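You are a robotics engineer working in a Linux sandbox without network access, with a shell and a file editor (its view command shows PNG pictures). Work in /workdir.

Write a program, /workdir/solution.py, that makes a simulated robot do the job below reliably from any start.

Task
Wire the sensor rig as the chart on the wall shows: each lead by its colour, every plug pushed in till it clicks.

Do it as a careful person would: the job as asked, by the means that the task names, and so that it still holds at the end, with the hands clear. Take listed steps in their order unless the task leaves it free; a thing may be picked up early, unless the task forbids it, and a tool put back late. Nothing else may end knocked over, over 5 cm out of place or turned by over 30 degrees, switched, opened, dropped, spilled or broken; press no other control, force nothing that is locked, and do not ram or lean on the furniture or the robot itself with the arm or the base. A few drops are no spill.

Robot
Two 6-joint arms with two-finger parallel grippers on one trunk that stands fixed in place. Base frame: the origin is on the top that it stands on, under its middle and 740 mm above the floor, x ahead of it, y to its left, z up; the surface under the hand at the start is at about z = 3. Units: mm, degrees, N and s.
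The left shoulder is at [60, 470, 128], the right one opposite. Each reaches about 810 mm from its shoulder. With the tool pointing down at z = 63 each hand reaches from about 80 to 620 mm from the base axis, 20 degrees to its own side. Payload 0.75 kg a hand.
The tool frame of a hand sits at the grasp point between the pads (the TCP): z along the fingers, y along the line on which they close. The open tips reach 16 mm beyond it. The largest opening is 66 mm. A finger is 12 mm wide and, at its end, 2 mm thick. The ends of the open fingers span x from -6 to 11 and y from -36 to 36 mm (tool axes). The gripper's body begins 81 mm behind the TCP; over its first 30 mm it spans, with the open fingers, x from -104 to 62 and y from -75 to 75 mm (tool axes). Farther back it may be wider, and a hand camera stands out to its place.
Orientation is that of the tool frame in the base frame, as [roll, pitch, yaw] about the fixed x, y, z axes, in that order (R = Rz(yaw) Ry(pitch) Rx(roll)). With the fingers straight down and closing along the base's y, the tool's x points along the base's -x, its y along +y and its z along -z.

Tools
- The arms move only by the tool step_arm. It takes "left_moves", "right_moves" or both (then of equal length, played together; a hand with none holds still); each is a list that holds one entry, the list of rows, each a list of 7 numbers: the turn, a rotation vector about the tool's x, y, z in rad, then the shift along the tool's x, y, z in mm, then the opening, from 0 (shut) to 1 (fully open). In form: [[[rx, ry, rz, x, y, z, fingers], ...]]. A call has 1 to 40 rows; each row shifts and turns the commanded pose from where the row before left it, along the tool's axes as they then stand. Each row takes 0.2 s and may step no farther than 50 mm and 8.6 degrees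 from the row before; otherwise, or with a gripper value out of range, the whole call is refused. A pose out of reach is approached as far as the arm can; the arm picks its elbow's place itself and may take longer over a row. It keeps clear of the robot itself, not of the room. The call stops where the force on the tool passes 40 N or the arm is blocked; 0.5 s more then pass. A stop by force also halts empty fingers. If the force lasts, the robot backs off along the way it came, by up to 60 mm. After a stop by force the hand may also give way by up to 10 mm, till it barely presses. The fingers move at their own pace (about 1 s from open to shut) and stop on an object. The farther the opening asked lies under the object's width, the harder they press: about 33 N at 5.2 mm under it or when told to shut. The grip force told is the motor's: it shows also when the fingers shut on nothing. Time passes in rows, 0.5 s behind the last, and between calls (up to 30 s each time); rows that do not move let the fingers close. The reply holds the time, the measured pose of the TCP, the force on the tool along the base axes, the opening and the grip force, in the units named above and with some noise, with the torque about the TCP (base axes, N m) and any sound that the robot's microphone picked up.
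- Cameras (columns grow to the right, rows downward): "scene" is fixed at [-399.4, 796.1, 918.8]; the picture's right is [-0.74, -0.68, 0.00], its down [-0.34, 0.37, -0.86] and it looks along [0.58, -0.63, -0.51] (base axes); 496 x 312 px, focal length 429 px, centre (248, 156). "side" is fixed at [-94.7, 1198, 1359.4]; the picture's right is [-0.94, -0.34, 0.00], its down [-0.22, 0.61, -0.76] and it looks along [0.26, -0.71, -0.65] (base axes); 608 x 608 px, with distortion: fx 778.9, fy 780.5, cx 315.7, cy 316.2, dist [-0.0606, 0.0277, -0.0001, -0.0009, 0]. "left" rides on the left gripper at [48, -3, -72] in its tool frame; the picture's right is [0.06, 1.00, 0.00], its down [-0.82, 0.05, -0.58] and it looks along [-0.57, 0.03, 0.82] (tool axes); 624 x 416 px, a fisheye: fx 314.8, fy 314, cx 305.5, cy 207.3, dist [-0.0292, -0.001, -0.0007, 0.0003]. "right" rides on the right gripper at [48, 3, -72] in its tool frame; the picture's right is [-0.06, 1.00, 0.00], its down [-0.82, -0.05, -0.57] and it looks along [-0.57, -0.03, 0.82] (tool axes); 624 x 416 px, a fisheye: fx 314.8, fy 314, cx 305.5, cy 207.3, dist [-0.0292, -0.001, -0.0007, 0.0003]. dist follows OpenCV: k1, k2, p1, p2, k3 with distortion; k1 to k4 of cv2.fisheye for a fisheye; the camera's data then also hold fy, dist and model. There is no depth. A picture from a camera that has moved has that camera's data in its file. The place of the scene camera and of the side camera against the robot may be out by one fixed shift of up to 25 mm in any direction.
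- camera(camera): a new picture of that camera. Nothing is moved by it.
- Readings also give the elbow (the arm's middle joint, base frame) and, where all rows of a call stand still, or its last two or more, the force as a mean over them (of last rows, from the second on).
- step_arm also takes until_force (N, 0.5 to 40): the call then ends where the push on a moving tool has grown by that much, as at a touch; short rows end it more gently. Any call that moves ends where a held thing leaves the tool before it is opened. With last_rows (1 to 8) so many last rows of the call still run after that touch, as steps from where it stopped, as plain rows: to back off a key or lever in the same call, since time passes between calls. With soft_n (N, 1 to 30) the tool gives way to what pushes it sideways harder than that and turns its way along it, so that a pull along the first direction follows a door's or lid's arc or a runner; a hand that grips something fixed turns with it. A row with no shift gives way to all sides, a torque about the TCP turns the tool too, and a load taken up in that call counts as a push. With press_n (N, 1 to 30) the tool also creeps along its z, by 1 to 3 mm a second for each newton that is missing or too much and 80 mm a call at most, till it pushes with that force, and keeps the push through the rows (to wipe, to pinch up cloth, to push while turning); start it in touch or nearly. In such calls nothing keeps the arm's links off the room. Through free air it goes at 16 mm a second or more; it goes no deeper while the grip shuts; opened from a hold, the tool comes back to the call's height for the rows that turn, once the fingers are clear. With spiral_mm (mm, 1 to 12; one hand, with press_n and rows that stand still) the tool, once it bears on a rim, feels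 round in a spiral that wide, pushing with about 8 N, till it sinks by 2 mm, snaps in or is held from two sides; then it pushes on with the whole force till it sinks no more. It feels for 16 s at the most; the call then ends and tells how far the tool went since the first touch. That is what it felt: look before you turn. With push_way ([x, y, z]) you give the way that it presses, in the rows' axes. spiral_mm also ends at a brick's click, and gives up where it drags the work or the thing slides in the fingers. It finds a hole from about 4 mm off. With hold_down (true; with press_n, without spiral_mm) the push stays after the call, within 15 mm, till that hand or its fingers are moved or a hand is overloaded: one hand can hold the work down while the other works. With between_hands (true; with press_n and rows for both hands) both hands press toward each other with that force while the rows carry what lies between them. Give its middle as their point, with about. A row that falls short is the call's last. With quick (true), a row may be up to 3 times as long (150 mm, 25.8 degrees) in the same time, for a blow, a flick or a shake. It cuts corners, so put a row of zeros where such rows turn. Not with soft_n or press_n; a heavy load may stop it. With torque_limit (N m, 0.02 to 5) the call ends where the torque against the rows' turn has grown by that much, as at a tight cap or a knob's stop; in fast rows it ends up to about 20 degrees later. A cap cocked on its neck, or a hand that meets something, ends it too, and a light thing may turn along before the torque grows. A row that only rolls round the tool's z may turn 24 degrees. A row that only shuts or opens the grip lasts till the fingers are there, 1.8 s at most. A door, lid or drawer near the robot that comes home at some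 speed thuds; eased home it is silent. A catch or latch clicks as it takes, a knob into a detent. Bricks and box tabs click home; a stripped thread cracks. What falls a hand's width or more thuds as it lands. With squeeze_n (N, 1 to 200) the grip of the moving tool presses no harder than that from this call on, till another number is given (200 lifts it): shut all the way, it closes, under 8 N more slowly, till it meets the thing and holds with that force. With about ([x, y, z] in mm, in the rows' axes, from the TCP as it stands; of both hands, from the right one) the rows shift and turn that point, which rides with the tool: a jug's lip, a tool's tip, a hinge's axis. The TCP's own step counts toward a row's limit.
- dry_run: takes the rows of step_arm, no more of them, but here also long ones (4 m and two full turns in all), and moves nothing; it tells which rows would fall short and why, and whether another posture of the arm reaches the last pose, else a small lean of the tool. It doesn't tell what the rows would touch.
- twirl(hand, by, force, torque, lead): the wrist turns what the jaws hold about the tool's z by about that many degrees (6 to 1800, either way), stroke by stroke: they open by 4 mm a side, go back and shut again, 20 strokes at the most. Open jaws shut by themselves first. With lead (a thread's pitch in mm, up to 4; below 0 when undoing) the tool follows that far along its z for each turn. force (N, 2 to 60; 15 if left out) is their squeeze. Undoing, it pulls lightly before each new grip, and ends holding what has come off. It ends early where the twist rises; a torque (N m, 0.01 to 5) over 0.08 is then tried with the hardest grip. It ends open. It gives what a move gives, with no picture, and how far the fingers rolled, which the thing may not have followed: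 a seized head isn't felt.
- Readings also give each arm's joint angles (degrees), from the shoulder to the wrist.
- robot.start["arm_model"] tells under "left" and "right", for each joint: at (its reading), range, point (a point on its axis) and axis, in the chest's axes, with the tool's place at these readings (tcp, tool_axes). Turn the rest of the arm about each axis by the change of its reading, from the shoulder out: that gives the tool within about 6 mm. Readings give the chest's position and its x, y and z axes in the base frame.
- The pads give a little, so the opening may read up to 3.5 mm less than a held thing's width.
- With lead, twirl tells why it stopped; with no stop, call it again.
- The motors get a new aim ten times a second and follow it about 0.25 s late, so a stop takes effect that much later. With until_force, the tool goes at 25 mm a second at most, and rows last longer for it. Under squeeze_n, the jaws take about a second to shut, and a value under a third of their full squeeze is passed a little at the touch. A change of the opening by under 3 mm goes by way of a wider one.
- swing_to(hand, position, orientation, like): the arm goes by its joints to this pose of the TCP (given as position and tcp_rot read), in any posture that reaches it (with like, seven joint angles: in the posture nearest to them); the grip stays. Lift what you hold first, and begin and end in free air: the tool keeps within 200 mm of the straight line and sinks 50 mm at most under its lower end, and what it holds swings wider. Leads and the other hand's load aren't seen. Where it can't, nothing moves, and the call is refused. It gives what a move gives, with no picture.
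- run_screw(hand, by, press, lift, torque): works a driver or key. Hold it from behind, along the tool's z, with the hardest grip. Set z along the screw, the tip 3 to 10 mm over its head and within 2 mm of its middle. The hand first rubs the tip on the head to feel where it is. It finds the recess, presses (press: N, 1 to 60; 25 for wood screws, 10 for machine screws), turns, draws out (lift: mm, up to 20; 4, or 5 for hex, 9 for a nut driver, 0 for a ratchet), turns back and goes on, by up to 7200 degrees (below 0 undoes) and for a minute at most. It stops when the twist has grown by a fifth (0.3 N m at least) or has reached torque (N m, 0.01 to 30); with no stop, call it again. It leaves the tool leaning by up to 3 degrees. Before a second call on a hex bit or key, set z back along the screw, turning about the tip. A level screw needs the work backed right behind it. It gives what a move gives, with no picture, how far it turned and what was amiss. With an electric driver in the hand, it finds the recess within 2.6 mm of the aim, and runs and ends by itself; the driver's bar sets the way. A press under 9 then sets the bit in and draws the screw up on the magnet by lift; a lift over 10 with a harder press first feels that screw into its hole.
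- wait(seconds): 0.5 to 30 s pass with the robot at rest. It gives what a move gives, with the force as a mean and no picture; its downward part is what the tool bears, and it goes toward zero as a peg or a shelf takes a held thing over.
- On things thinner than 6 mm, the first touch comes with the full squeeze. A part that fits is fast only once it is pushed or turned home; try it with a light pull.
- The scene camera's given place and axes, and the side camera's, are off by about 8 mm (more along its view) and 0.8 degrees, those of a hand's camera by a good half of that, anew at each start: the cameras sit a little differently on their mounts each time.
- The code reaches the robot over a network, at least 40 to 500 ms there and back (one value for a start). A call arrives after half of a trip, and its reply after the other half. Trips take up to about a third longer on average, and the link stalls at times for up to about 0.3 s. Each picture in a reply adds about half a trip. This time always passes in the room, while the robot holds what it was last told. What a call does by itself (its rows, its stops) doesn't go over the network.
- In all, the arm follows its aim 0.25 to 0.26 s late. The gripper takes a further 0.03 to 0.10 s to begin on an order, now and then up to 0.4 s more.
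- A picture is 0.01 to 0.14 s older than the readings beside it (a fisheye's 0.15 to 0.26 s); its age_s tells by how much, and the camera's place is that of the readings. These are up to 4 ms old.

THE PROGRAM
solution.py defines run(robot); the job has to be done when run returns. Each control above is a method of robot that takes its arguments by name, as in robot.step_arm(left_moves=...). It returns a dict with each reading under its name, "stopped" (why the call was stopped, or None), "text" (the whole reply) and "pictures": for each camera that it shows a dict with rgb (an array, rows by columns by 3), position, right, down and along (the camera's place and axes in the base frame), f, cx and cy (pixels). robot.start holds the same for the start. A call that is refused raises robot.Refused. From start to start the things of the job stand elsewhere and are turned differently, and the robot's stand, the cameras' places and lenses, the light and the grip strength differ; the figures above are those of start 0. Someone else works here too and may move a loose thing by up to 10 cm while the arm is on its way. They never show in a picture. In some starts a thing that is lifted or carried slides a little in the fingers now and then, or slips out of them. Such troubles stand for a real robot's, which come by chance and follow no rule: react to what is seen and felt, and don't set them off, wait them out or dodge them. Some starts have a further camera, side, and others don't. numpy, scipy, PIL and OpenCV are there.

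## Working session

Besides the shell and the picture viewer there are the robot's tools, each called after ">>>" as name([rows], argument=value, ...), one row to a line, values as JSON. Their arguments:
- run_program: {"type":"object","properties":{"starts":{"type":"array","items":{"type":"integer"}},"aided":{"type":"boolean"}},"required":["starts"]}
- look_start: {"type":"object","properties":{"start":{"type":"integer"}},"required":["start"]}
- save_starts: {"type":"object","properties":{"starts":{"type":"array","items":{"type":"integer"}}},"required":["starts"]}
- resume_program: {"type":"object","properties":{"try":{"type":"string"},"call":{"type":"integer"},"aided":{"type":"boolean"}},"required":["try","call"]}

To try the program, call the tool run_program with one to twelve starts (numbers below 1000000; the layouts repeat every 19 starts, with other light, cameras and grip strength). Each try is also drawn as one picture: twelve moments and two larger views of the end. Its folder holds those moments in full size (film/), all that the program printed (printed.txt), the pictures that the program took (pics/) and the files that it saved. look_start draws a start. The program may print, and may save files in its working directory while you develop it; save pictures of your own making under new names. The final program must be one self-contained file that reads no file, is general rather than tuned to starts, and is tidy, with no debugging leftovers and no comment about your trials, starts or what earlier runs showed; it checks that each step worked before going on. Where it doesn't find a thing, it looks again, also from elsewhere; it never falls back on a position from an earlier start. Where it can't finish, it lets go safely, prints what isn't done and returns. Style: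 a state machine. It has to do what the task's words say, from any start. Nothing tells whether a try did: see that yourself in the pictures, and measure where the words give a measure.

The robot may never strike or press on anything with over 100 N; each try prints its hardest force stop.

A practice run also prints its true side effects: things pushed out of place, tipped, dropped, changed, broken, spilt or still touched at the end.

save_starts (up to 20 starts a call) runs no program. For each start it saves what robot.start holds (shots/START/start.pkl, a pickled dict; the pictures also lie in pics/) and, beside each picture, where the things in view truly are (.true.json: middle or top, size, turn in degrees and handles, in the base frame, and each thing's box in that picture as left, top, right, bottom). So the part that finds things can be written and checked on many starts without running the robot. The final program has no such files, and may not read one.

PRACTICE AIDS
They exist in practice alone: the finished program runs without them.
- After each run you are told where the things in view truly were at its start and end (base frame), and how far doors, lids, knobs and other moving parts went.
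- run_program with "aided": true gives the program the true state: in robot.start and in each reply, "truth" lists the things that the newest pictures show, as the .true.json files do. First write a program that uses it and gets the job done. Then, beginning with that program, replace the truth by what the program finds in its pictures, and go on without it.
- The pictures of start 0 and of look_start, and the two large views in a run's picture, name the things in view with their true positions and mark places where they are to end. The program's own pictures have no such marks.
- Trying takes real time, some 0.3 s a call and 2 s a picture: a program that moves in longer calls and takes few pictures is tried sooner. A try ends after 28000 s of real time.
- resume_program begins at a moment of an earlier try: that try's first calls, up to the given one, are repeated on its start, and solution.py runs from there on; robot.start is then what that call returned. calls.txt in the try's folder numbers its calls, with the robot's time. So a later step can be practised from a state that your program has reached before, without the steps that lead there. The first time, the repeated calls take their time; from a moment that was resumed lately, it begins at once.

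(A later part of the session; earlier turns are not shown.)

>>> run_program(starts=[600006,600007,600008,600009,600010])

```text
start 600006: the program ran to its end; ended at 754 s after 478 calls; force stops 0; side effects: none; picture: runs/043_start600006/film.png
truly, at the start (base frame, mm): yellow lead middle [185.0, -82.0, 6.0]; yellow plug middle [311.0, -82.0, 11.0], turned -109.0 degrees; yellow plug middle [284.0, -161.0, 11.0], turned -109.0 degrees; blue lead middle [315.0, -58.0, 6.0]; blue plug middle [398.0, -29.0, 11.0], turned -60.0 degrees; blue plug middle [440.0, -101.0, 11.0], turned -60.0 degrees; orange lead middle [145.0, -293.0, 6.0]; orange plug middle [271.0, -277.0, 11.0], turned -105.0 degrees; orange plug middle [252.0, -362.0, 11.0], turned -99.0 degrees; green lead middle [233.0, -307.0, 6.0]; green plug middle [355.0, -272.0, 11.0], turned -93.0 degrees; green plug middle [350.0, -356.0, 11.0], turned -94.0 degrees; black loupe middle [210.0, 410.0, 20.0], turned -90.0 degrees; red caddy middle [400.0, 290.0, 15.0], turned -90.0 degrees; orange oilstone middle [200.0, 338.0, 13.0], turned 0.0 degrees; marking blue tin middle [210.0, 255.0, 16.0], turned -90.0 degrees
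truly, at the end (base frame, mm): yellow lead middle [356.0, -69.0, 28.0]; yellow plug middle [461.0, 40.0, 52.0], turned -90.0 degrees; yellow plug middle [461.0, -177.0, 52.0], turned -90.0 degrees; blue lead middle [377.0, -34.0, 28.0]; blue plug middle [461.0, -50.0, 52.0], turned -90.0 degrees; blue plug middle [461.0, -132.0, 52.0], turned -90.0 degrees; orange lead middle [345.0, -308.0, 30.0]; orange plug middle [461.0, -267.0, 53.0], turned -90.0 degrees; orange plug middle [461.0, -350.0, 54.0], turned -90.0 degrees; green lead middle [356.0, -331.0, 29.0]; green plug middle [462.0, -222.0, 53.0], turned -90.0 degrees; green plug middle [460.0, -440.0, 54.0], turned -90.0 degrees; black loupe middle [210.0, 410.0, 20.0], turned -90.0 degrees; red caddy middle [400.0, 290.0, 15.0], turned -90.0 degrees; marking blue tin middle [210.0, 255.0, 16.0], turned -90.0 degrees; small oiler middle [210.0, 180.0, 59.0], turned -90.0 degrees
take: the fingers closed to 0.0 mm, which is not a plug's width
The rig is wired as the chart shows.

start 600007: the program ran to its end; ended at 59 s after 41 calls; force stops 0; side effects: none; picture: runs/043_start600007/film.png
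truly, at the start (base frame, mm): yellow lead middle [168.0, -228.0, 6.0]; yellow plug middle [288.0, -186.0, 11.0], turned -90.0 degrees; yellow plug middle [288.0, -269.0, 11.0], turned -90.0 degrees; blue lead middle [288.0, -15.0, 6.0]; blue plug middle [412.0, -37.0, 11.0], turned -120.0 degrees; blue plug middle [371.0, -110.0, 11.0], turned -120.0 degrees; orange lead middle [285.0, -323.0, 7.0]; orange plug middle [401.0, -272.0, 11.0], turned -85.0 degrees; orange plug middle [408.0, -356.0, 11.0], turned -85.0 degrees; green lead middle [240.0, -265.0, 7.0]; green plug middle [361.0, -226.0, 11.0], turned -92.0 degrees; green plug middle [358.0, -311.0, 11.0], turned -92.0 degrees; small oiler middle [210.0, 180.0, 59.0], turned -90.0 degrees; marking blue tin middle [210.0, 255.0, 16.0], turned -90.0 degrees; red caddy middle [400.0, 290.0, 15.0], turned -90.0 degrees; orange oilstone middle [200.0, 338.0, 13.0], turned 0.0 degrees
truly, at the end (base frame, mm): yellow lead middle [168.0, -228.0, 6.0]; yellow plug middle [288.0, -186.0, 11.0], turned -90.0 degrees; yellow plug middle [288.0, -269.0, 11.0], turned -90.0 degrees; blue lead middle [288.0, -15.0, 6.0]; blue plug middle [412.0, -37.0, 11.0], turned -120.0 degrees; blue plug middle [371.0, -110.0, 11.0], turned -120.0 degrees; orange lead middle [285.0, -323.0, 7.0]; orange plug middle [401.0, -272.0, 11.0], turned -85.0 degrees; orange plug middle [408.0, -356.0, 11.0], turned -85.0 degrees; green lead middle [240.0, -265.0, 7.0]; green plug middle [361.0, -226.0, 11.0], turned -92.0 degrees; green plug middle [358.0, -311.0, 11.0], turned -92.0 degrees; small oiler middle [210.0, 180.0, 59.0], turned -90.0 degrees; marking blue tin middle [210.0, 255.0, 16.0], turned -90.0 degrees; red caddy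 middle [400.0, 290.0, 15.0], turned -90.0 degrees; orange oilstone middle [200.0, 338.0, 13.0], turned 0.0 degrees
find_rig: a pose is out of reach
find_rig: a pose is out of reach
find_rig: a pose is out of reach
find_rig: a pose is out of reach
find_rig: a pose is out of reach
find_rig: a pose is out of reach
find_rig: a pose is out of reach
find_rig: a pose is out of reach
find_rig: a pose is out of reach
find_rig: a pose is out of reach
find_rig: a pose is out of reach
find_rig: a pose is out of reach
find_rig: a pose is out of reach
find_rig: a pose is out of reach
find_rig: a pose is out of reach
find_rig: a pose is out of reach
find_rig: a pose is out of reach
find_rig: a pose is out of reach
find_rig: a pose is out of reach
find_rig: a pose is out of reach
find_rig: a pose is out of reach
find_rig: a pose is out of reach
find_rig: a pose is out of reach
find_rig: a pose is out of reach
find_rig: a pose is out of reach
find_rig: a pose is out of reach
find_rig: a pose is out of reach
find_rig: a pose is out of reach
find_rig: a pose is out of reach
find_rig: a pose is out of reach
find_rig: a pose is out of reach
find_rig: a pose is out of reach
find_rig: a pose is out of reach
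find_rig: a pose is out of reach
find_rig: a pose is out of reach
find_rig: a pose is out of reach
find_rig: a pose is out of reach
find_rig: a pose is out of reach
find_rig: a pose is out of reach
find_rig: a pose is out of reach
Not plugged in: the far left device, the near left device, hub port 1, hub port 2, hub port 3, hub port 4, the near right device, the far right device

start 600008: the program ran to its end; ended at 568 s after 430 calls; force stops 0; side effects: none; picture: runs/043_start600008/film.png
truly, at the start (base frame, mm): yellow lead middle [182.0, -163.0, 6.0]; yellow plug middle [297.0, -111.0, 11.0], turned -85.0 degrees; yellow plug middle [304.0, -194.0, 11.0], turned -85.0 degrees; blue lead middle [242.0, 29.0, 6.0]; blue plug middle [368.0, 43.0, 11.0], turned -103.0 degrees; blue plug middle [349.0, -39.0, 11.0], turned -103.0 degrees; orange lead middle [274.0, -342.0, 8.0]; orange plug middle [397.0, -375.0, 11.0], turned -122.0 degrees; orange plug middle [350.0, -443.0, 11.0], turned -125.0 degrees; green lead middle [302.0, -265.0, 6.0]; green plug middle [392.0, -176.0, 11.0], turned -65.0 degrees; green plug middle [428.0, -252.0, 11.0], turned -65.0 degrees; small oiler middle [210.0, 180.0, 59.0], turned -90.0 degrees; marking blue tin middle [210.0, 255.0, 16.0], turned -90.0 degrees; red caddy middle [400.0, 290.0, 15.0], turned -90.0 degrees; orange oilstone middle [200.0, 338.0, 13.0], turned 0.0 degrees
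truly, at the end (base frame, mm): yellow lead middle [355.0, -68.0, 31.0]; yellow plug middle [461.0, 40.0, 52.0], turned -89.0 degrees; yellow plug middle [461.0, -178.0, 53.0], turned -90.0 degrees; blue lead middle [345.0, -86.0, 29.0]; blue plug middle [461.0, -50.0, 52.0], turned -91.0 degrees; blue plug middle [461.0, -132.0, 53.0], turned -90.0 degrees; orange lead middle [345.0, -311.0, 31.0]; orange plug middle [461.0, -268.0, 53.0], turned -89.0 degrees; orange plug middle [461.0, -350.0, 53.0], turned -90.0 degrees; green lead middle [355.0, -332.0, 33.0]; green plug middle [461.0, -223.0, 53.0], turned -89.0 degrees; green plug middle [461.0, -440.0, 54.0], turned -91.0 degrees; black loupe middle [210.0, 410.0, 20.0], turned -90.0 degrees; orange oilstone middle [200.0, 338.0, 13.0], turned 0.0 degrees; red caddy middle [400.0, 290.0, 15.0], turned -90.0 degrees
The rig is wired as the chart shows.

start 600009: the program ran to its end; ended at 598 s after 426 calls; force stops 0; side effects: none; picture: runs/043_start600009/film.png
truly, at the start (base frame, mm): yellow lead middle [218.0, -149.0, 6.0]; yellow plug middle [324.0, -79.0, 11.0], turned -76.0 degrees; yellow plug middle [345.0, -160.0, 11.0], turned -76.0 degrees; blue lead middle [277.0, -2.0, 6.0]; blue plug middle [389.0, 58.0, 11.0], turned -81.0 degrees; blue plug middle [402.0, -25.0, 11.0], turned -81.0 degrees; orange lead middle [175.0, -322.0, 6.0]; orange plug middle [298.0, -290.0, 11.0], turned -95.0 degrees; orange plug middle [291.0, -374.0, 11.0], turned -95.0 degrees; green lead middle [308.0, -293.0, 6.0]; green plug middle [410.0, -217.0, 11.0], turned -73.0 degrees; green plug middle [435.0, -298.0, 11.0], turned -73.0 degrees; black loupe middle [210.0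, 410.0, 20.0], turned -90.0 degrees; red caddy middle [400.0, 290.0, 15.0], turned -90.0 degrees; orange oilstone middle [200.0, 338.0, 13.0], turned 0.0 degrees; marking blue tin middle [210.0, 255.0, 16.0], turned -90.0 degrees
truly, at the end (base frame, mm): yellow lead middle [355.0, -68.0, 30.0]; yellow plug middle [461.0, 40.0, 52.0], turned -90.0 degrees; yellow plug middle [461.0, -177.0, 52.0], turned -89.0 degrees; blue lead middle [345.0, -86.0, 29.0]; blue plug middle [461.0, -50.0, 53.0], turned -91.0 degrees; blue plug middle [461.0, -132.0, 53.0], turned -90.0 degrees; orange lead middle [345.0, -311.0, 30.0]; orange plug middle [461.0, -267.0, 53.0], turned -90.0 degrees; orange plug middle [461.0, -350.0, 53.0], turned -89.0 degrees; green lead middle [355.0, -332.0, 32.0]; green plug middle [461.0, -222.0, 52.0], turned -91.0 degrees; green plug middle [461.0, -440.0, 54.0], turned -91.0 degrees; black loupe middle [210.0, 410.0, 20.0], turned -90.0 degrees; red caddy middle [400.0, 290.0, 15.0], turned -90.0 degrees; marking blue tin middle [210.0, 255.0, 16.0], turned -90.0 degrees; small oiler middle [210.0, 180.0, 59.0], turned -90.0 degrees
The rig is wired as the chart shows.

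start 600010: the program ran to its end; ended at 573 s after 426 calls; force stops 0; side effects: none; picture: runs/043_start600010/film.png
truly, at the start (base frame, mm): yellow lead middle [173.0, -261.0, 6.0]; yellow plug middle [285.0, -202.0, 11.0], turned -82.0 degrees; yellow plug middle [297.0, -285.0, 11.0], turned -82.0 degrees; blue lead middle [240.0, 22.0, 6.0]; blue plug middle [360.0, 61.0, 11.0], turned -91.0 degrees; blue plug middle [359.0, -23.0, 11.0], turned -91.0 degrees; orange lead middle [280.0, -384.0, 6.0]; orange plug middle [406.0, -371.0, 11.0], turned -103.0 degrees; orange plug middle [386.0, -453.0, 11.0], turned -103.0 degrees; green lead middle [297.0, -243.0, 11.0]; green plug middle [416.0, -213.0, 11.0], turned -94.0 degrees; green plug middle [411.0, -298.0, 11.0], turned -93.0 degrees; black loupe middle [210.0, 410.0, 20.0], turned -90.0 degrees; red caddy middle [400.0, 290.0, 15.0], turned -90.0 degrees; orange oilstone middle [200.0, 338.0, 13.0], turned 0.0 degrees; marking blue tin middle [210.0, 255.0, 16.0], turned -90.0 degrees
truly, at the end (base frame, mm): yellow lead middle [354.0, -68.0, 35.0]; yellow plug middle [461.0, 40.0, 53.0], turned -90.0 degrees; yellow plug middle [461.0, -178.0, 54.0], turned -90.0 degrees; blue lead middle [344.0, -92.0, 29.0]; blue plug middle [460.0, -50.0, 54.0], turned -89.0 degrees; blue plug middle [460.0, -133.0, 53.0], turned -90.0 degrees; orange lead middle [345.0, -306.0, 31.0]; orange plug middle [461.0, -268.0, 54.0], turned -90.0 degrees; orange plug middle [461.0, -350.0, 54.0], turned -91.0 degrees; green lead middle [354.0, -329.0, 34.0]; green plug middle [461.0, -222.0, 54.0], turned -90.0 degrees; green plug middle [461.0, -440.0, 53.0], turned -90.0 degrees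; black loupe middle [210.0, 410.0, 20.0], turned -90.0 degrees; orange oilstone middle [200.0, 338.0, 13.0], turned 0.0 degrees; red caddy middle [400.0, 290.0, 15.0], turned -90.0 degrees; marking blue tin middle [210.0, 255.0, 16.0], turned -90.0 degrees
push: no click with the nose -1 mm in
The rig is wired as the chart shows.
```

```bash
cd /workdir && ls runs/043_start600007 runs/043_start600007/pics | head -80; cat runs/043_start600007/calls.txt | cut -c1-220 | head -60; ls tmp/src_v42; cat tmp/build.sh
```

```text
runs/043_start600007:
calls.txt
film
film.png
pics
printed.txt
solution.py

runs/043_start600007/pics:
000_left.json
000_left.png
000_right.json
000_right.png
000_scene.json
000_scene.png
000_side.json
000_side.png
1 1.4 s step_arm
2 2.9 s step_arm
3 4.3 s step_arm
4 5.7 s step_arm
5 7.1 s step_arm
6 8.5 s step_arm
7 9.9 s step_arm
8 11.4 s step_arm
9 12.8 s step_arm
10 14.2 s step_arm
11 15.6 s step_arm
12 17.1 s step_arm
13 18.5 s step_arm
14 19.9 s step_arm
15 21.3 s step_arm
16 22.8 s step_arm
17 24.2 s step_arm
18 25.6 s step_arm
19 27.0 s step_arm
20 28.4 s step_arm
21 29.9 s step_arm
22 31.3 s step_arm
23 32.7 s step_arm
24 34.1 s step_arm
25 35.5 s step_arm
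26 37.0 s step_arm
27 38.4 s step_arm
28 39.8 s step_arm
29 41.2 s step_arm
30 42.7 s step_arm
31 44.1 s step_arm
32 45.5 s step_arm
33 46.9 s step_arm
34 48.3 s step_arm
35 49.7 s step_arm
36 51.2 s step_arm
37 52.6 s step_arm
38 54.0 s step_arm
39 55.4 s step_arm
40 56.9 s step_arm
41 58.5 s step_arm
10_geometry.py
20_calibration.py
30_rig.py
35_chart.py
40_plugs.py
50_arm.py
60_planning.py
70_job.py
cd /workdir
if [ "$1" = final ]; then cat src/[1-7]*.py > solution.py; else cat src/[1-7]*.py tmp/debug.py > solution.py; fi
python3 -m pyflakes solution.py 2>/dev/null | head; python3 -c "import ast;ast.parse(open('solution.py').read())"
```

View /workdir/runs/043_start600007/film.png

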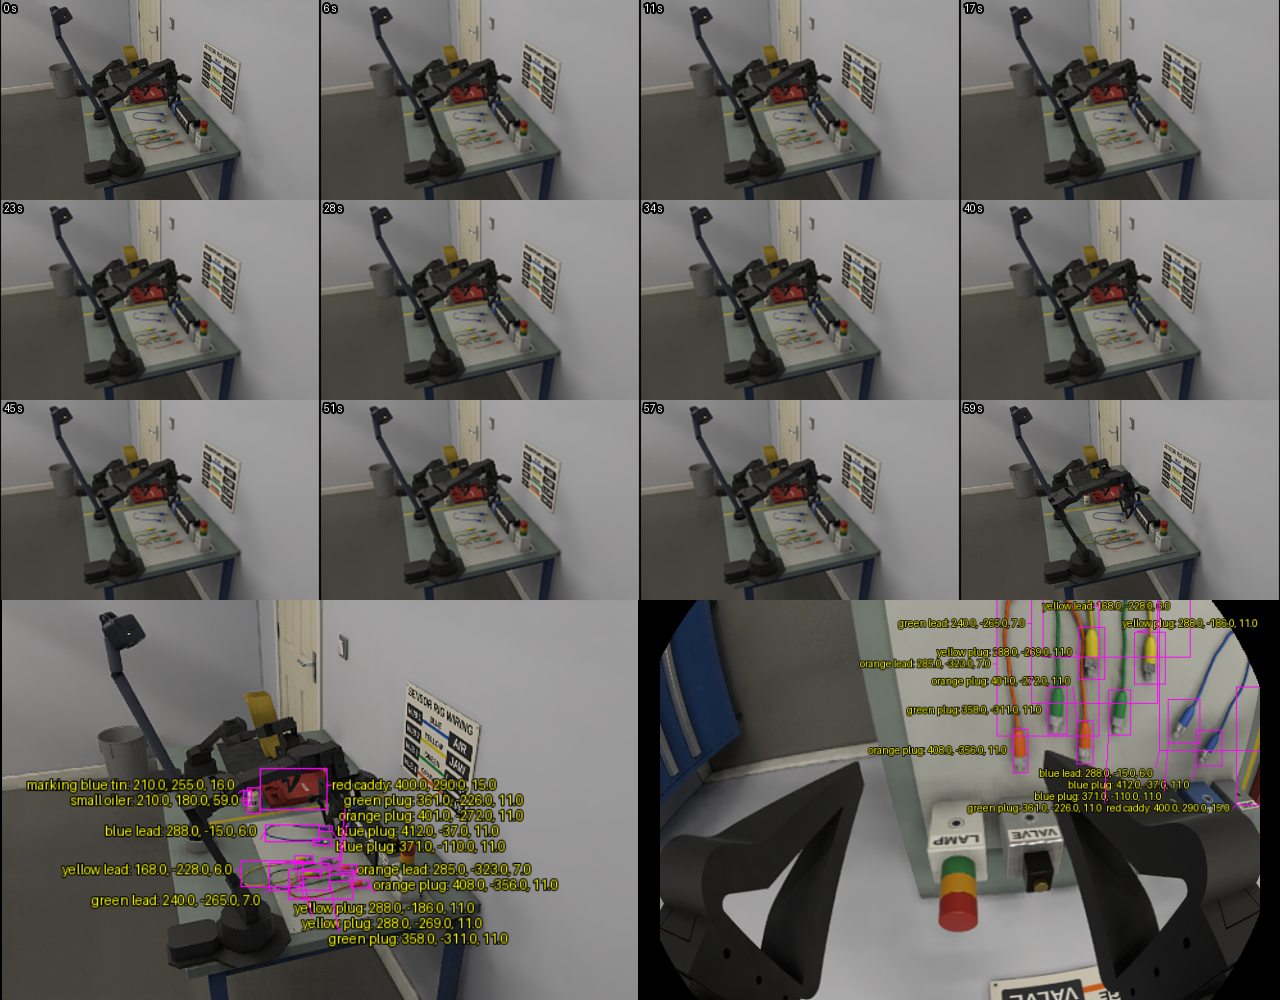

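```bash
cd /workdir && cat src/50_arm.py
```

```text
# ---------------------------------------------------------------- moving an arm

class Setback(Exception):
    """A step did not work out, but may be tried again."""


@contextlib.contextmanager
def noted(step):
    """Lets a Setback end a step early, and prints it."""
    try:
        yield
    except Setback as setback:
        print(f"{step}: {setback}")


class Arm:
    """Moves an arm to true poses, making up for its calibration and its soft, sticky joints."""
    HALF_BAND = np.array([0.17, 0.85, 0.5, 0.15, 0.2, 0.2]) * DEG
    STIFFNESS = np.array([75, 160, 237, 70, 70, 20]) * 1000.0
    LONGEST_REACH = 585.0

    def __init__(self, robot, side, calibration):
        self.robot, self.side, self.calibration = robot, side, calibration
        self.chain = calibration.chains[side]
        self.opening = 1.0
        self.calibrated = False
        self.clicked = self.popped = False
        self._read(robot.start)
        self._forget_command()

    def _read(self, reply):
        self.reply = reply
        self.gap = reply[self.side + "_finger_gap"]
        self._listen(reply)
        guess = np.radians(reply[self.side + "_joint angles"])[self.chain.used]
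        self.q = self.chain.solve(read_pose(reply, self.side), guess)[0]

    def _listen(self, reply):
        """A plug clicks as it latches and pops as it is pulled out."""
        heard = str(reply.get("heard"))
        self.clicked |= "snap" in heard or "click" in heard
        self.popped |= "pop" in heard

    def _forget_command(self):
        """slack: where each joint stands in its dead band. leaning: the joints' wind-up in a push."""
        self.target, self.slack, self.leaning = self.q, np.zeros(6), np.zeros(6)

    @property
    def pose(self):
        return self.calibration.tool(self.side, self.q)

    @property
    def force(self):
        return self.calibration.base.R @ self.reply[self.side + "_wrist_force"]

    @property
    def holding(self):
        return self.opening == 0 and 11.5 < self.gap < 16

    def strain(self, goal):
        """Zero for an easy pose, more near full stretch or with a straight wrist, inf out of reach."""
        q, miss = self.calibration.joints(self.side, goal, self.chain.home)
        points = self.chain.links(q)[2]
        reach = np.linalg.norm(points[4] - points[1])
        if miss > 1 or reach > self.LONGEST_REACH:
            return np.inf
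        return max(0, reach - self.LONGEST_REACH + 25) / 25 + max(0, 15 - abs(q[4]) / DEG) / 4

    def joints(self, goal, near):
        q, miss = self.calibration.joints(self.side, goal, near)
        if miss > 2:
            raise Setback("a pose is out of reach")
        return q

    def row(self, command, step):
        return [*map(float, command.R.T @ step[3:]), *map(float, command.R.T @ step[:3]), self.opening]

    def send(self, rows, rest, **options):
        rows = rows + [[0.0] * 6 + [self.opening]] * rest
        for first in range(0, len(rows), 40):
            self._read(self.robot.step_arm(**{self.side + "_moves": [rows[first:first + 40]]}, **options))
            if self.reply["stopped"]:
                self._forget_command()
                raise Setback(self.reply["stopped"])

    def path_through(self, goals, stride):
        """Joint angles along straight lines through the goals, slowing down at the end."""
        path, pose, q = [], self.pose, self.q
        for goal in goals:
            step = pose.step_to(goal)
            count = int(max(np.linalg.norm(step[:3]) / stride, np.linalg.norm(step[3:]) / (7 * DEG))) + 1
            shares = np.arange(1, count + 1) / count
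            if goal is goals[-1]:
                shares = np.r_[shares[:-1], 1 - 0.25 / count, 1]
            for share in shares:
                q = self.joints(pose.nudged(share * step), q)
                path.append(q)
            pose = goal
        return path

    def move(self, *goals, stride=35):
        """Runs through the goals; a joint that turns back gets its dead band added."""
        rows, q, slack = [], self.q, self.slack
        command = self.chain.pose(q + slack * self.HALF_BAND)
        for target in self.path_through(goals, stride):
            slack, q = np.clip(slack + (target - q) / (0.03 * DEG), -1, 1), target
            step = command.step_to(self.chain.pose(q + slack * self.HALF_BAND))
            parts = int(max(np.linalg.norm(step[:3]) / 48, np.linalg.norm(step[3:]) / (8.3 * DEG))) + 1
            for _ in range(parts):
                rows.append(self.row(command, step / parts))
                command = command.nudged(step / parts)
        self.send(rows, 2)
        self.target, self.slack = q, slack

    def edge(self, goal, gain=0.5):
        """A small step on to the goal that also makes up a share of the last step's miss."""
        offset = self.slack * self.HALF_BAND
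        last = self.chain.pose(self.target + offset)
        command = last.nudged(gain * last.step_to(self.chain.pose(self.q + offset)))
        self.target = self.joints(goal, self.q)
        self.send([self.row(command, command.step_to(self.chain.pose(self.target + offset)))], 1)

    def lean(self, force, steer):
        """Winds the joints up to push with a force, and nudges the tool by steer."""
        to_base = self.calibration.base.R.T
        J = self.chain.jacobian(self.q)
        leaning = J[:3].T @ (to_base @ force) / self.STIFFNESS
        step = J @ (leaning - self.leaning) + np.kron(np.eye(2), to_base) @ steer
        self.leaning = leaning
        parts = int(np.linalg.norm(step[:3]) / 10) + 1
        self.send([self.row(self.chain.pose(self.q), step / parts)] * parts, 2)

    def relax(self):
        if self.leaning.any():
            self.lean(np.zeros(3), np.zeros(6))
            self._forget_command()

    def set_gap(self, gap, squeeze=200):
        self.opening = float(gap / FULL_GAP)
        self.send([], 4, squeeze_n=squeeze)

    def look(self, filled, match=0, hold=None):
        """A picture with its true pose. With match, at least so many sockets must be recognised."""
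        reply = self.robot.camera(camera=self.side)
        self._listen(reply)
        view, calibration = View(reply["pictures"][self.side], self.gap, hold), self.calibration
        self.q = self.chain.solve(view.reported @ calibration.mounts[self.side].inverse(), self.q)[0]
        locate(view, calibration, self.side, self.q, filled, match)
        return view


def locate(view, calibration, side, q, filled, match):
    """Sets a view's true pose from the rig's face, if that shows, and improves the calibration."""
    to_tool = calibration.mount(side).inverse()
    expected, covariance = calibration.expect(side, q)
    view.pose = expected
    view.tool = expected @ to_tool
    if match:
        count, pose = match_sockets(view, covariance)
        if count < match:
            return
        view.pose, view.tool = pose, pose @ to_tool
    sighting = fit_face(view, covariance, filled)
    if sighting is None:
        view.pose = expected
    else:
        calibration.add_sighting(side, q, *sighting)
        view.located = True
    view.tool = view.pose @ calibration.mount(side).inverse()
```

```bash
cd /workdir && sed -n 1,330p src/70_job.py
```

```text
# ---------------------------------------------------------------- the job

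def viewpoints(*rows):
    return [Pose(np.array(row[:3], float), attitude(row[3] * DEG, row[4] * DEG)) for row in rows]


# Poses of the hand as x, y, z, yaw and pitch; those for searching and parking are in the base frame.
SEARCH_VIEWS = viewpoints((290, -200, 240, 0, 38), (250, -120, 260, 0, 42), (290, -300, 240, 0, 38),
                          (340, -200, 220, 0, 30), (280, -20, 260, 10, 38))
PARKING = dict(zip(("right", "left"), viewpoints((300, -420, 260, 0, 0), (300, 360, 260, 0, 0))))
CALIBRATION_VIEWS = {
    "right": viewpoints((-190, 0, 230, 0, 5), (-170, -120, 150, 20, 25), (-90, -20, 100, 0, 32),
                        (-110, 110, 130, 10, 32)),
    "left": viewpoints((-190, 190, 210, -25, 30), (-190, 220, 190, -20, 12), (-110, 250, 130, -20, 30),
                       (-90, 200, 105, 0, 32))}
CHART_VIEWS = viewpoints((-235, 20, 245, 0, 43), (-200, -40, 260, 0, 48), (-200, 70, 260, 0, 48),
                         (-270, 20, 270, 0, 45), (-170, 0, 200, 0, 38))
OVERVIEWS = viewpoints((-215, 95, 215, 0, 14), (-215, -95, 215, 0, 12), (-290, -120, 200, 0, 8), (-290, 100, 200, 0, 8),
                       (-150, 170, 160, 10, 20), (-210, 220, 220, 20, 15), (-140, 0, 160, 0, 15),
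                       (-150, -170, 160, -10, 20), (-230, -240, 220, -20, 5))
INSPECTION_VIEWS = viewpoints((-95, 188, 135, 12, 24), (-90, 45, 135, 0, 20), (-90, -45, 135, 0, 20),
                              (-90, -195, 135, 0, 20), (-110, -150, 150, 0, 28), (-110, 0, 150, 0, 28),
                              (-100, 145, 140, 0, 26), (-100, 170, 140, 35, 30))
SOCKET_NAMES = ("the far left device", "the near left device", "hub port 1", "hub port 2", "hub port 3", "hub port 4",
                "the near right device", "the far right device")
MOST_SETBACKS = 40


class Job:
    """Each state is a method that returns the next one; a Setback leads to the state recover."""

    def __init__(self, robot):
        self.troubles = (Setback, robot.Refused, np.linalg.LinAlgError)
        self.calibration = Calibration(robot.start)
        self.arms = [Arm(robot, side, self.calibration) for side in ("right", "left")]
        self.wiring = {}            # the chart's colour for each socket
        self.filled = set()         # sockets with their plug in
        self.latched = set()        # those of them that clicked
        self.loose = set()          # those of them whose plug is not all the way in
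        self.unsure = False         # whether the sockets need a new look
        self.pressed = Counter()    # how often each socket's plug was pressed home
        self.pulled = set()         # colours just drawn out by the lead
        self.tried = []             # colour and place of each plug gone for
        self.failed = []            # socket and grasp of each go that did not latch its plug
        self.setbacks = 0
        self.overviews, self.close_views = [], []

        self.plug = self.socket = self.grasp = None
        self.ways = []              # ways to get the fingers round the plug
        self.retries = 0            # earlier goes at this plug where it lies
        self.misses = 0             # failed goes at the socket with this grip
        self.hold = None            # the plug's pose in the tool frame
        self.draped = False         # whether another lead lies on the held plug
        self.axes = None            # the plug's axes for the push
        self.bias = np.zeros(3)     # how far the last picture put the nose from the readings

    def run(self):
        state = self.find_rig
        while state:
            try:
                state = state()
            except self.troubles as setback:
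                print(f"{state.__name__}: {setback}")
                self.setbacks += 1
                if state == self.recover:
                    self.hold = None
                state = self.recover if self.setbacks < MOST_SETBACKS + 5 else None
        left_open = [name for socket, name in enumerate(SOCKET_NAMES) if socket not in self.filled - self.loose]
        print("Not plugged in: " + ", ".join(left_open) if left_open else "The rig is wired as the chart shows.")

    # ---- helpers

    @property
    def ready_arms(self):
        return [arm for arm in self.arms if arm.calibrated]

    def rise(self):
        pose = self.arm.pose
        if pose.p[2] < 130:
            self.arm.move(pose.shifted((140 - pose.p[2]) * Z - 15 * X))

    def park(self, arm):
        arm.opening = 1.0
        arm.move(self.calibration.base @ PARKING[arm.side])

    def take_turn(self, arm):
        if arm is not self.arm:
            self.rise()
            self.park(self.arm)
            self.arm = arm

    def look_from(self, pose, match=0):
        """A picture from a pose, or from as near it as the arm reaches with ease."""
        arm = self.arm
        inward = unit((self.calibration.base.apply(arm.chain.points[0]) - pose.p) * (X + Y))
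        nearer = (pose.shifted(distance * inward) for distance in range(0, 100, 8))
        self.rise()
        arm.opening = 1.0
        arm.move(next((option for option in nearer if arm.strain(option) < 0.7), pose))
        return arm.look(self.filled, match)

    def calibrate(self, views):
        """Learns how the arm and its camera differ from their readings."""
        arm, mount = self.arm, None
        for pose in CALIBRATION_VIEWS[arm.side]:
            views.append(self.look_from(pose, match=3 if sum(view.located for view in views) < 2 else 2))
            if not mount and len(views) >= 3:
                mount = measure_mount(views, self.calibration.mounts[arm.side])
                if mount:
                    self.calibration.add_mount(arm.side, *mount)
        arm.calibrated = mount is not None and sum(view.located for view in views) >= 3
        if not arm.calibrated:
            raise Setback(f"the {arm.side} arm could not be calibrated")

    def look_for_plugs(self, wanted):
        """Looks from one place after another till all wanted plugs are seen well, else adds doubtful ones."""
        plugs, self.overviews = [], []
        for pose in OVERVIEWS:
            view = self.look_from(pose)
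            self.overviews.append(view)
            for plug in find_plugs(view, wanted, self.filled):
                plug.clutter = clutter(view, plug.pose)
                plugs = distinct(plugs + [plug])
            missing = wanted - Counter(plug.colour for plug in plugs if plug.sure)
            simple = len(wanted) == 1 and not any(self.attempts(plug) for plug in plugs)
            if not missing and (simple or len(self.overviews) >= 4):
                break
        return [plug for plug in plugs if plug.sure or missing[plug.colour]]

    def doubt(self, plug):
        """What speaks against going for this plug now."""
        return 12 * plug.clutter + 4 * self.attempts(plug) + (0 if plug.sure else 4 + 40 * max(0, 0.8 - plug.fit))

    def attempts(self, plug):
        return sum(colour == plug.colour and np.linalg.norm(place - plug.pose.p) < 30 for colour, place in self.tried)

    def choose(self, plug, socket):
        """Makes this the task in hand; tells whether there is a grasp for it."""
        self.plug, self.socket, self.hold, self.misses = plug, socket, None, 0
        failed = [grasp for where, grasp in self.failed if where == socket]
        self.grasp = plan_grasp(self.ready_arms, plug, socket, self.filled - {socket}, failed)
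        return self.grasp is not None

    def follow(self, view):
        """Measures the chosen plug anew in a close view; tells whether it shows there."""
        self.close_views.append(view)
        plug = follow_plug(view, self.plug, self.filled)
        self.plug = plug or self.plug
        return plug is not None

    def measure_hold(self):
        """Finds the plug in the fingers; gives how far the picture puts its nose from the readings."""
        arm = self.arm
        if not arm.holding:
            raise Setback("the plug has left the fingers")
        view = arm.look(self.filled, hold=self.hold)
        plug = find_held(view, self.plug.colour, self.hold)
        if plug:
            self.hold = view.tool.inverse() @ plug.pose
        else:
            self.misses += 1
        self.draped = is_draped(view, self.plug.colour, view.tool @ self.hold)
        return (view.tool @ self.hold).apply(NOSE_REACH * X) - self.nose()

    def nose(self):
        return (self.arm.pose @ self.hold).apply(NOSE_REACH * X)

    def goal(self, distance):
        """The tool's pose that puts the nose so far in front of the socket."""
        return (plug_at_socket(self.socket, distance, self.axes) @ self.hold.inverse()).shifted(-self.bias)

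    def entry(self):
        """Where the nose is from the socket's mouth."""
        return self.nose() + self.bias - SOCKETS[self.socket]

    def draw_clear(self):
        """Draws the held plug back from the rig and lifts it."""
        pose, nose = self.arm.pose, self.nose()
        back = pose.shifted(-max(0, nose[0] + 52) * X)
        if nose[2] < 30:
            back = back.shifted(10 * Z)
        self.arm.move(back, back.shifted(max(0, CARRY_Z - (back @ self.hold).p[2]) * Z), stride=15)

    def lower(self, tool, back=0, aside=0):
        """Comes down to a pose. From aside it moves across just over the plug, from the back along the mat."""
        arm = self.arm
        arm.move(offset(tool, back, aside, 45), offset(tool, back, aside, 26), stride=8)
        arm.edge(offset(tool, back, aside, 20), 1)
        for share in (1, 0.75, 0.5, 0.25, 0, 0) if aside else ():
            arm.edge(offset(tool, back, share * aside, 17))
        for height, gain in ((14, 0.6), (8, 0.5), (3.5, 0.5)):
            arm.edge(offset(tool, back, up=height), gain)
        for distance in range(back - 6, -1, -6):
            arm.edge(offset(tool, distance, up=3))
        arm.edge(tool)

    def grip(self):
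        self.arm.set_gap(0)
        if not self.arm.holding:
            raise Setback(f"the fingers closed to {self.arm.gap} mm, which is not a plug's width")
        self.hold = centred(self.arm.pose.inverse() @ self.plug.pose)

    def is_loose(self, socket, proud):
        """Whether a plug that stands so far proud needs pressing home; any doubt counts till it was pressed twice."""
        if self.pressed[socket] < 2:
            return proud > 1.2 or socket not in self.latched
        return proud > (2.5 if socket in self.latched else 1.6)

    # ---- states

    def find_rig(self):
        """Looks for the row of sockets from one place after another, and calibrates the right arm on it."""
        left = self.arms[1]
        self.calibration.assume_rig(*RIG_GUESS)
        if self.calibration.base.inverse().apply(left.pose.p)[1] < 300:
            self.park(left)
        for pose in SEARCH_VIEWS:
            view = self.look_from(self.calibration.base @ pose, match=6)
            if view.located:
                self.calibrate([view])
                return self.read_chart
        raise Setback("the rig was not found")

    def read_chart(self):
        """Looks at the chart and the labels till each socket's colour is beyond doubt."""
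        chart = Chart()
        for pose in CHART_VIEWS:
            view = self.look_from(pose)
            if view.located:
                chart.add(view)
            self.wiring = chart.wiring()
            if self.wiring:
                return self.prepare_left_arm
        raise Setback("the chart could not be read")

    def prepare_left_arm(self):
        """Calibrates the left arm while the sockets are still empty and can serve as marks."""
        self.take_turn(self.arms[1])
        self.calibrate([])
        return self.survey

    def survey(self):
        """Looks over the loose plugs and chooses the next one, its socket and its grasp."""
        self.take_turn(self.arms[0])
        wanted = Counter(colour for socket, colour in self.wiring.items() if socket not in self.filled)
        if not wanted or self.unsure or any(arm.popped for arm in self.arms):
            return self.inspect
        plugs = self.look_for_plugs(wanted)
        tasks = order_tasks(plugs, self.wiring, self.filled, find_crossings(self.overviews, wanted, plugs))
        if not tasks:
            self.unsure = True
            raise Setback("no loose plug was found")
        number, socket = min(tasks, key=lambda task: tasks[task] + self.doubt(plugs[task[0]]))
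        plug = plugs[number]
        self.retries = self.attempts(plug)
        self.tried.append((plug.colour, plug.pose.p))
        return self.approach if self.choose(plug, socket) else self.pull_out

    def pull_out(self):
        """Draws a hemmed-in plug into the open by its lead, pinching so lightly that a lead which is fast slips."""
        over = Pose(self.plug.point(-PLUG_TAIL) + (-75, 0, 135), attitude(0, 15 * DEG))
        self.take_turn(min(self.ready_arms, key=lambda arm: arm.strain(over) + ARM_COST[arm.side]))
        self.close_views = []
        sightings = [self.follow(self.look_from(over.shifted(aside * Y))) for aside in (40, -40)]
        if not any(sightings) and self.retries < 2:
            raise Setback("the plug is not where it was seen")
        self.pulled.add(self.plug.colour)
        anchors = [socket for socket in self.filled if self.wiring[socket] == self.plug.colour]
        at_need = not self.grasp or self.retries >= 4
        pull = plan_pull(self.ready_arms, self.plug, self.close_views, self.filled, anchors, at_need)
        if not pull and self.grasp:
            return self.approach
        if not pull:
            raise Setback("there is no room to take the plug or its lead")
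        arm, tool, shift = pull
        self.take_turn(arm)
        arm.opening = PINCH_GAP / FULL_GAP
        arm.move(tool.shifted(80 * Z))
        self.lower(tool)
        arm.set_gap(0)
        if not 1.2 < arm.gap < 11:
            raise Setback(f"the fingers closed to {arm.gap} mm, which is not a lead's width")
        arm.set_gap(0, PINCH_FORCE)
        arm.move(arm.pose.shifted(shift + 4 * Z), stride=6)
        self.setbacks += 1
        return self.let_go

    def approach(self):
        """Hovers over the plug, makes sure that it still lies there and measures it closely."""
        arm = self.grasp.arm
        self.take_turn(arm)
        self.close_views = []
        arm.opening = GRASP_GAP / FULL_GAP
        arm.move(plan_side_view(arm, grasp_pose(self.plug.pose, self.grasp.hold()), self.filled, (-1) ** self.retries))
        self.follow(arm.look(self.filled))
        if not self.choose(self.plug, self.socket) or self.grasp.arm is not arm:
            raise Setback("the plug cannot be taken as it lies")
        tool = grasp_pose(self.plug.pose, self.grasp.hold())
        arm.move(tool.shifted(70 * Z), tool.shifted(46 * Z))
        if not self.follow(arm.look(self.filled)) and self.retries < 2:
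            raise Setback("the plug is not where it was seen")
        self.ways = ways_in(self.grasp, self.plug, self.close_views, self.filled)
        risky = not self.ways or self.ways[0].risk > 0.45 or self.retries >= 2
        hemmed_in = risky or is_overhung(self.close_views, self.plug)
        return self.pull_out if hemmed_in and self.plug.colour not in self.pulled else self.take

    def take(self):
        """Closes the fingers on the plug and lifts it, going in and out under any lead that passes over it."""
        arm = self.arm
        self.pulled.discard(self.plug.colour)
        if not self.ways:
            raise Setback("there is no room for the fingers")
        way = self.ways[self.retries // 2 * 3 % len(self.ways)]
        arm.opening = way.gap / FULL_GAP
        self.lower(way.tool, way.back, way.aside)
        self.grip()
        if way.back or way.aside:
            arm.move(offset(arm.pose, way.back + 20 * bool(way.back), way.aside, 8), stride=10)
        self.draw_clear()
        self.measure_hold()
        return self.line_up

    def line_up(self):
        """Brings the plug's nose to the mouth of the socket."""
        arm = self.arm
        _, self.axes = plan_insertion(arm, self.hold, self.socket, self.filled)
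        if self.axes is None or self.misses >= 4:
            self.failed.append((self.socket, self.grasp))
            return self.lay_down
```

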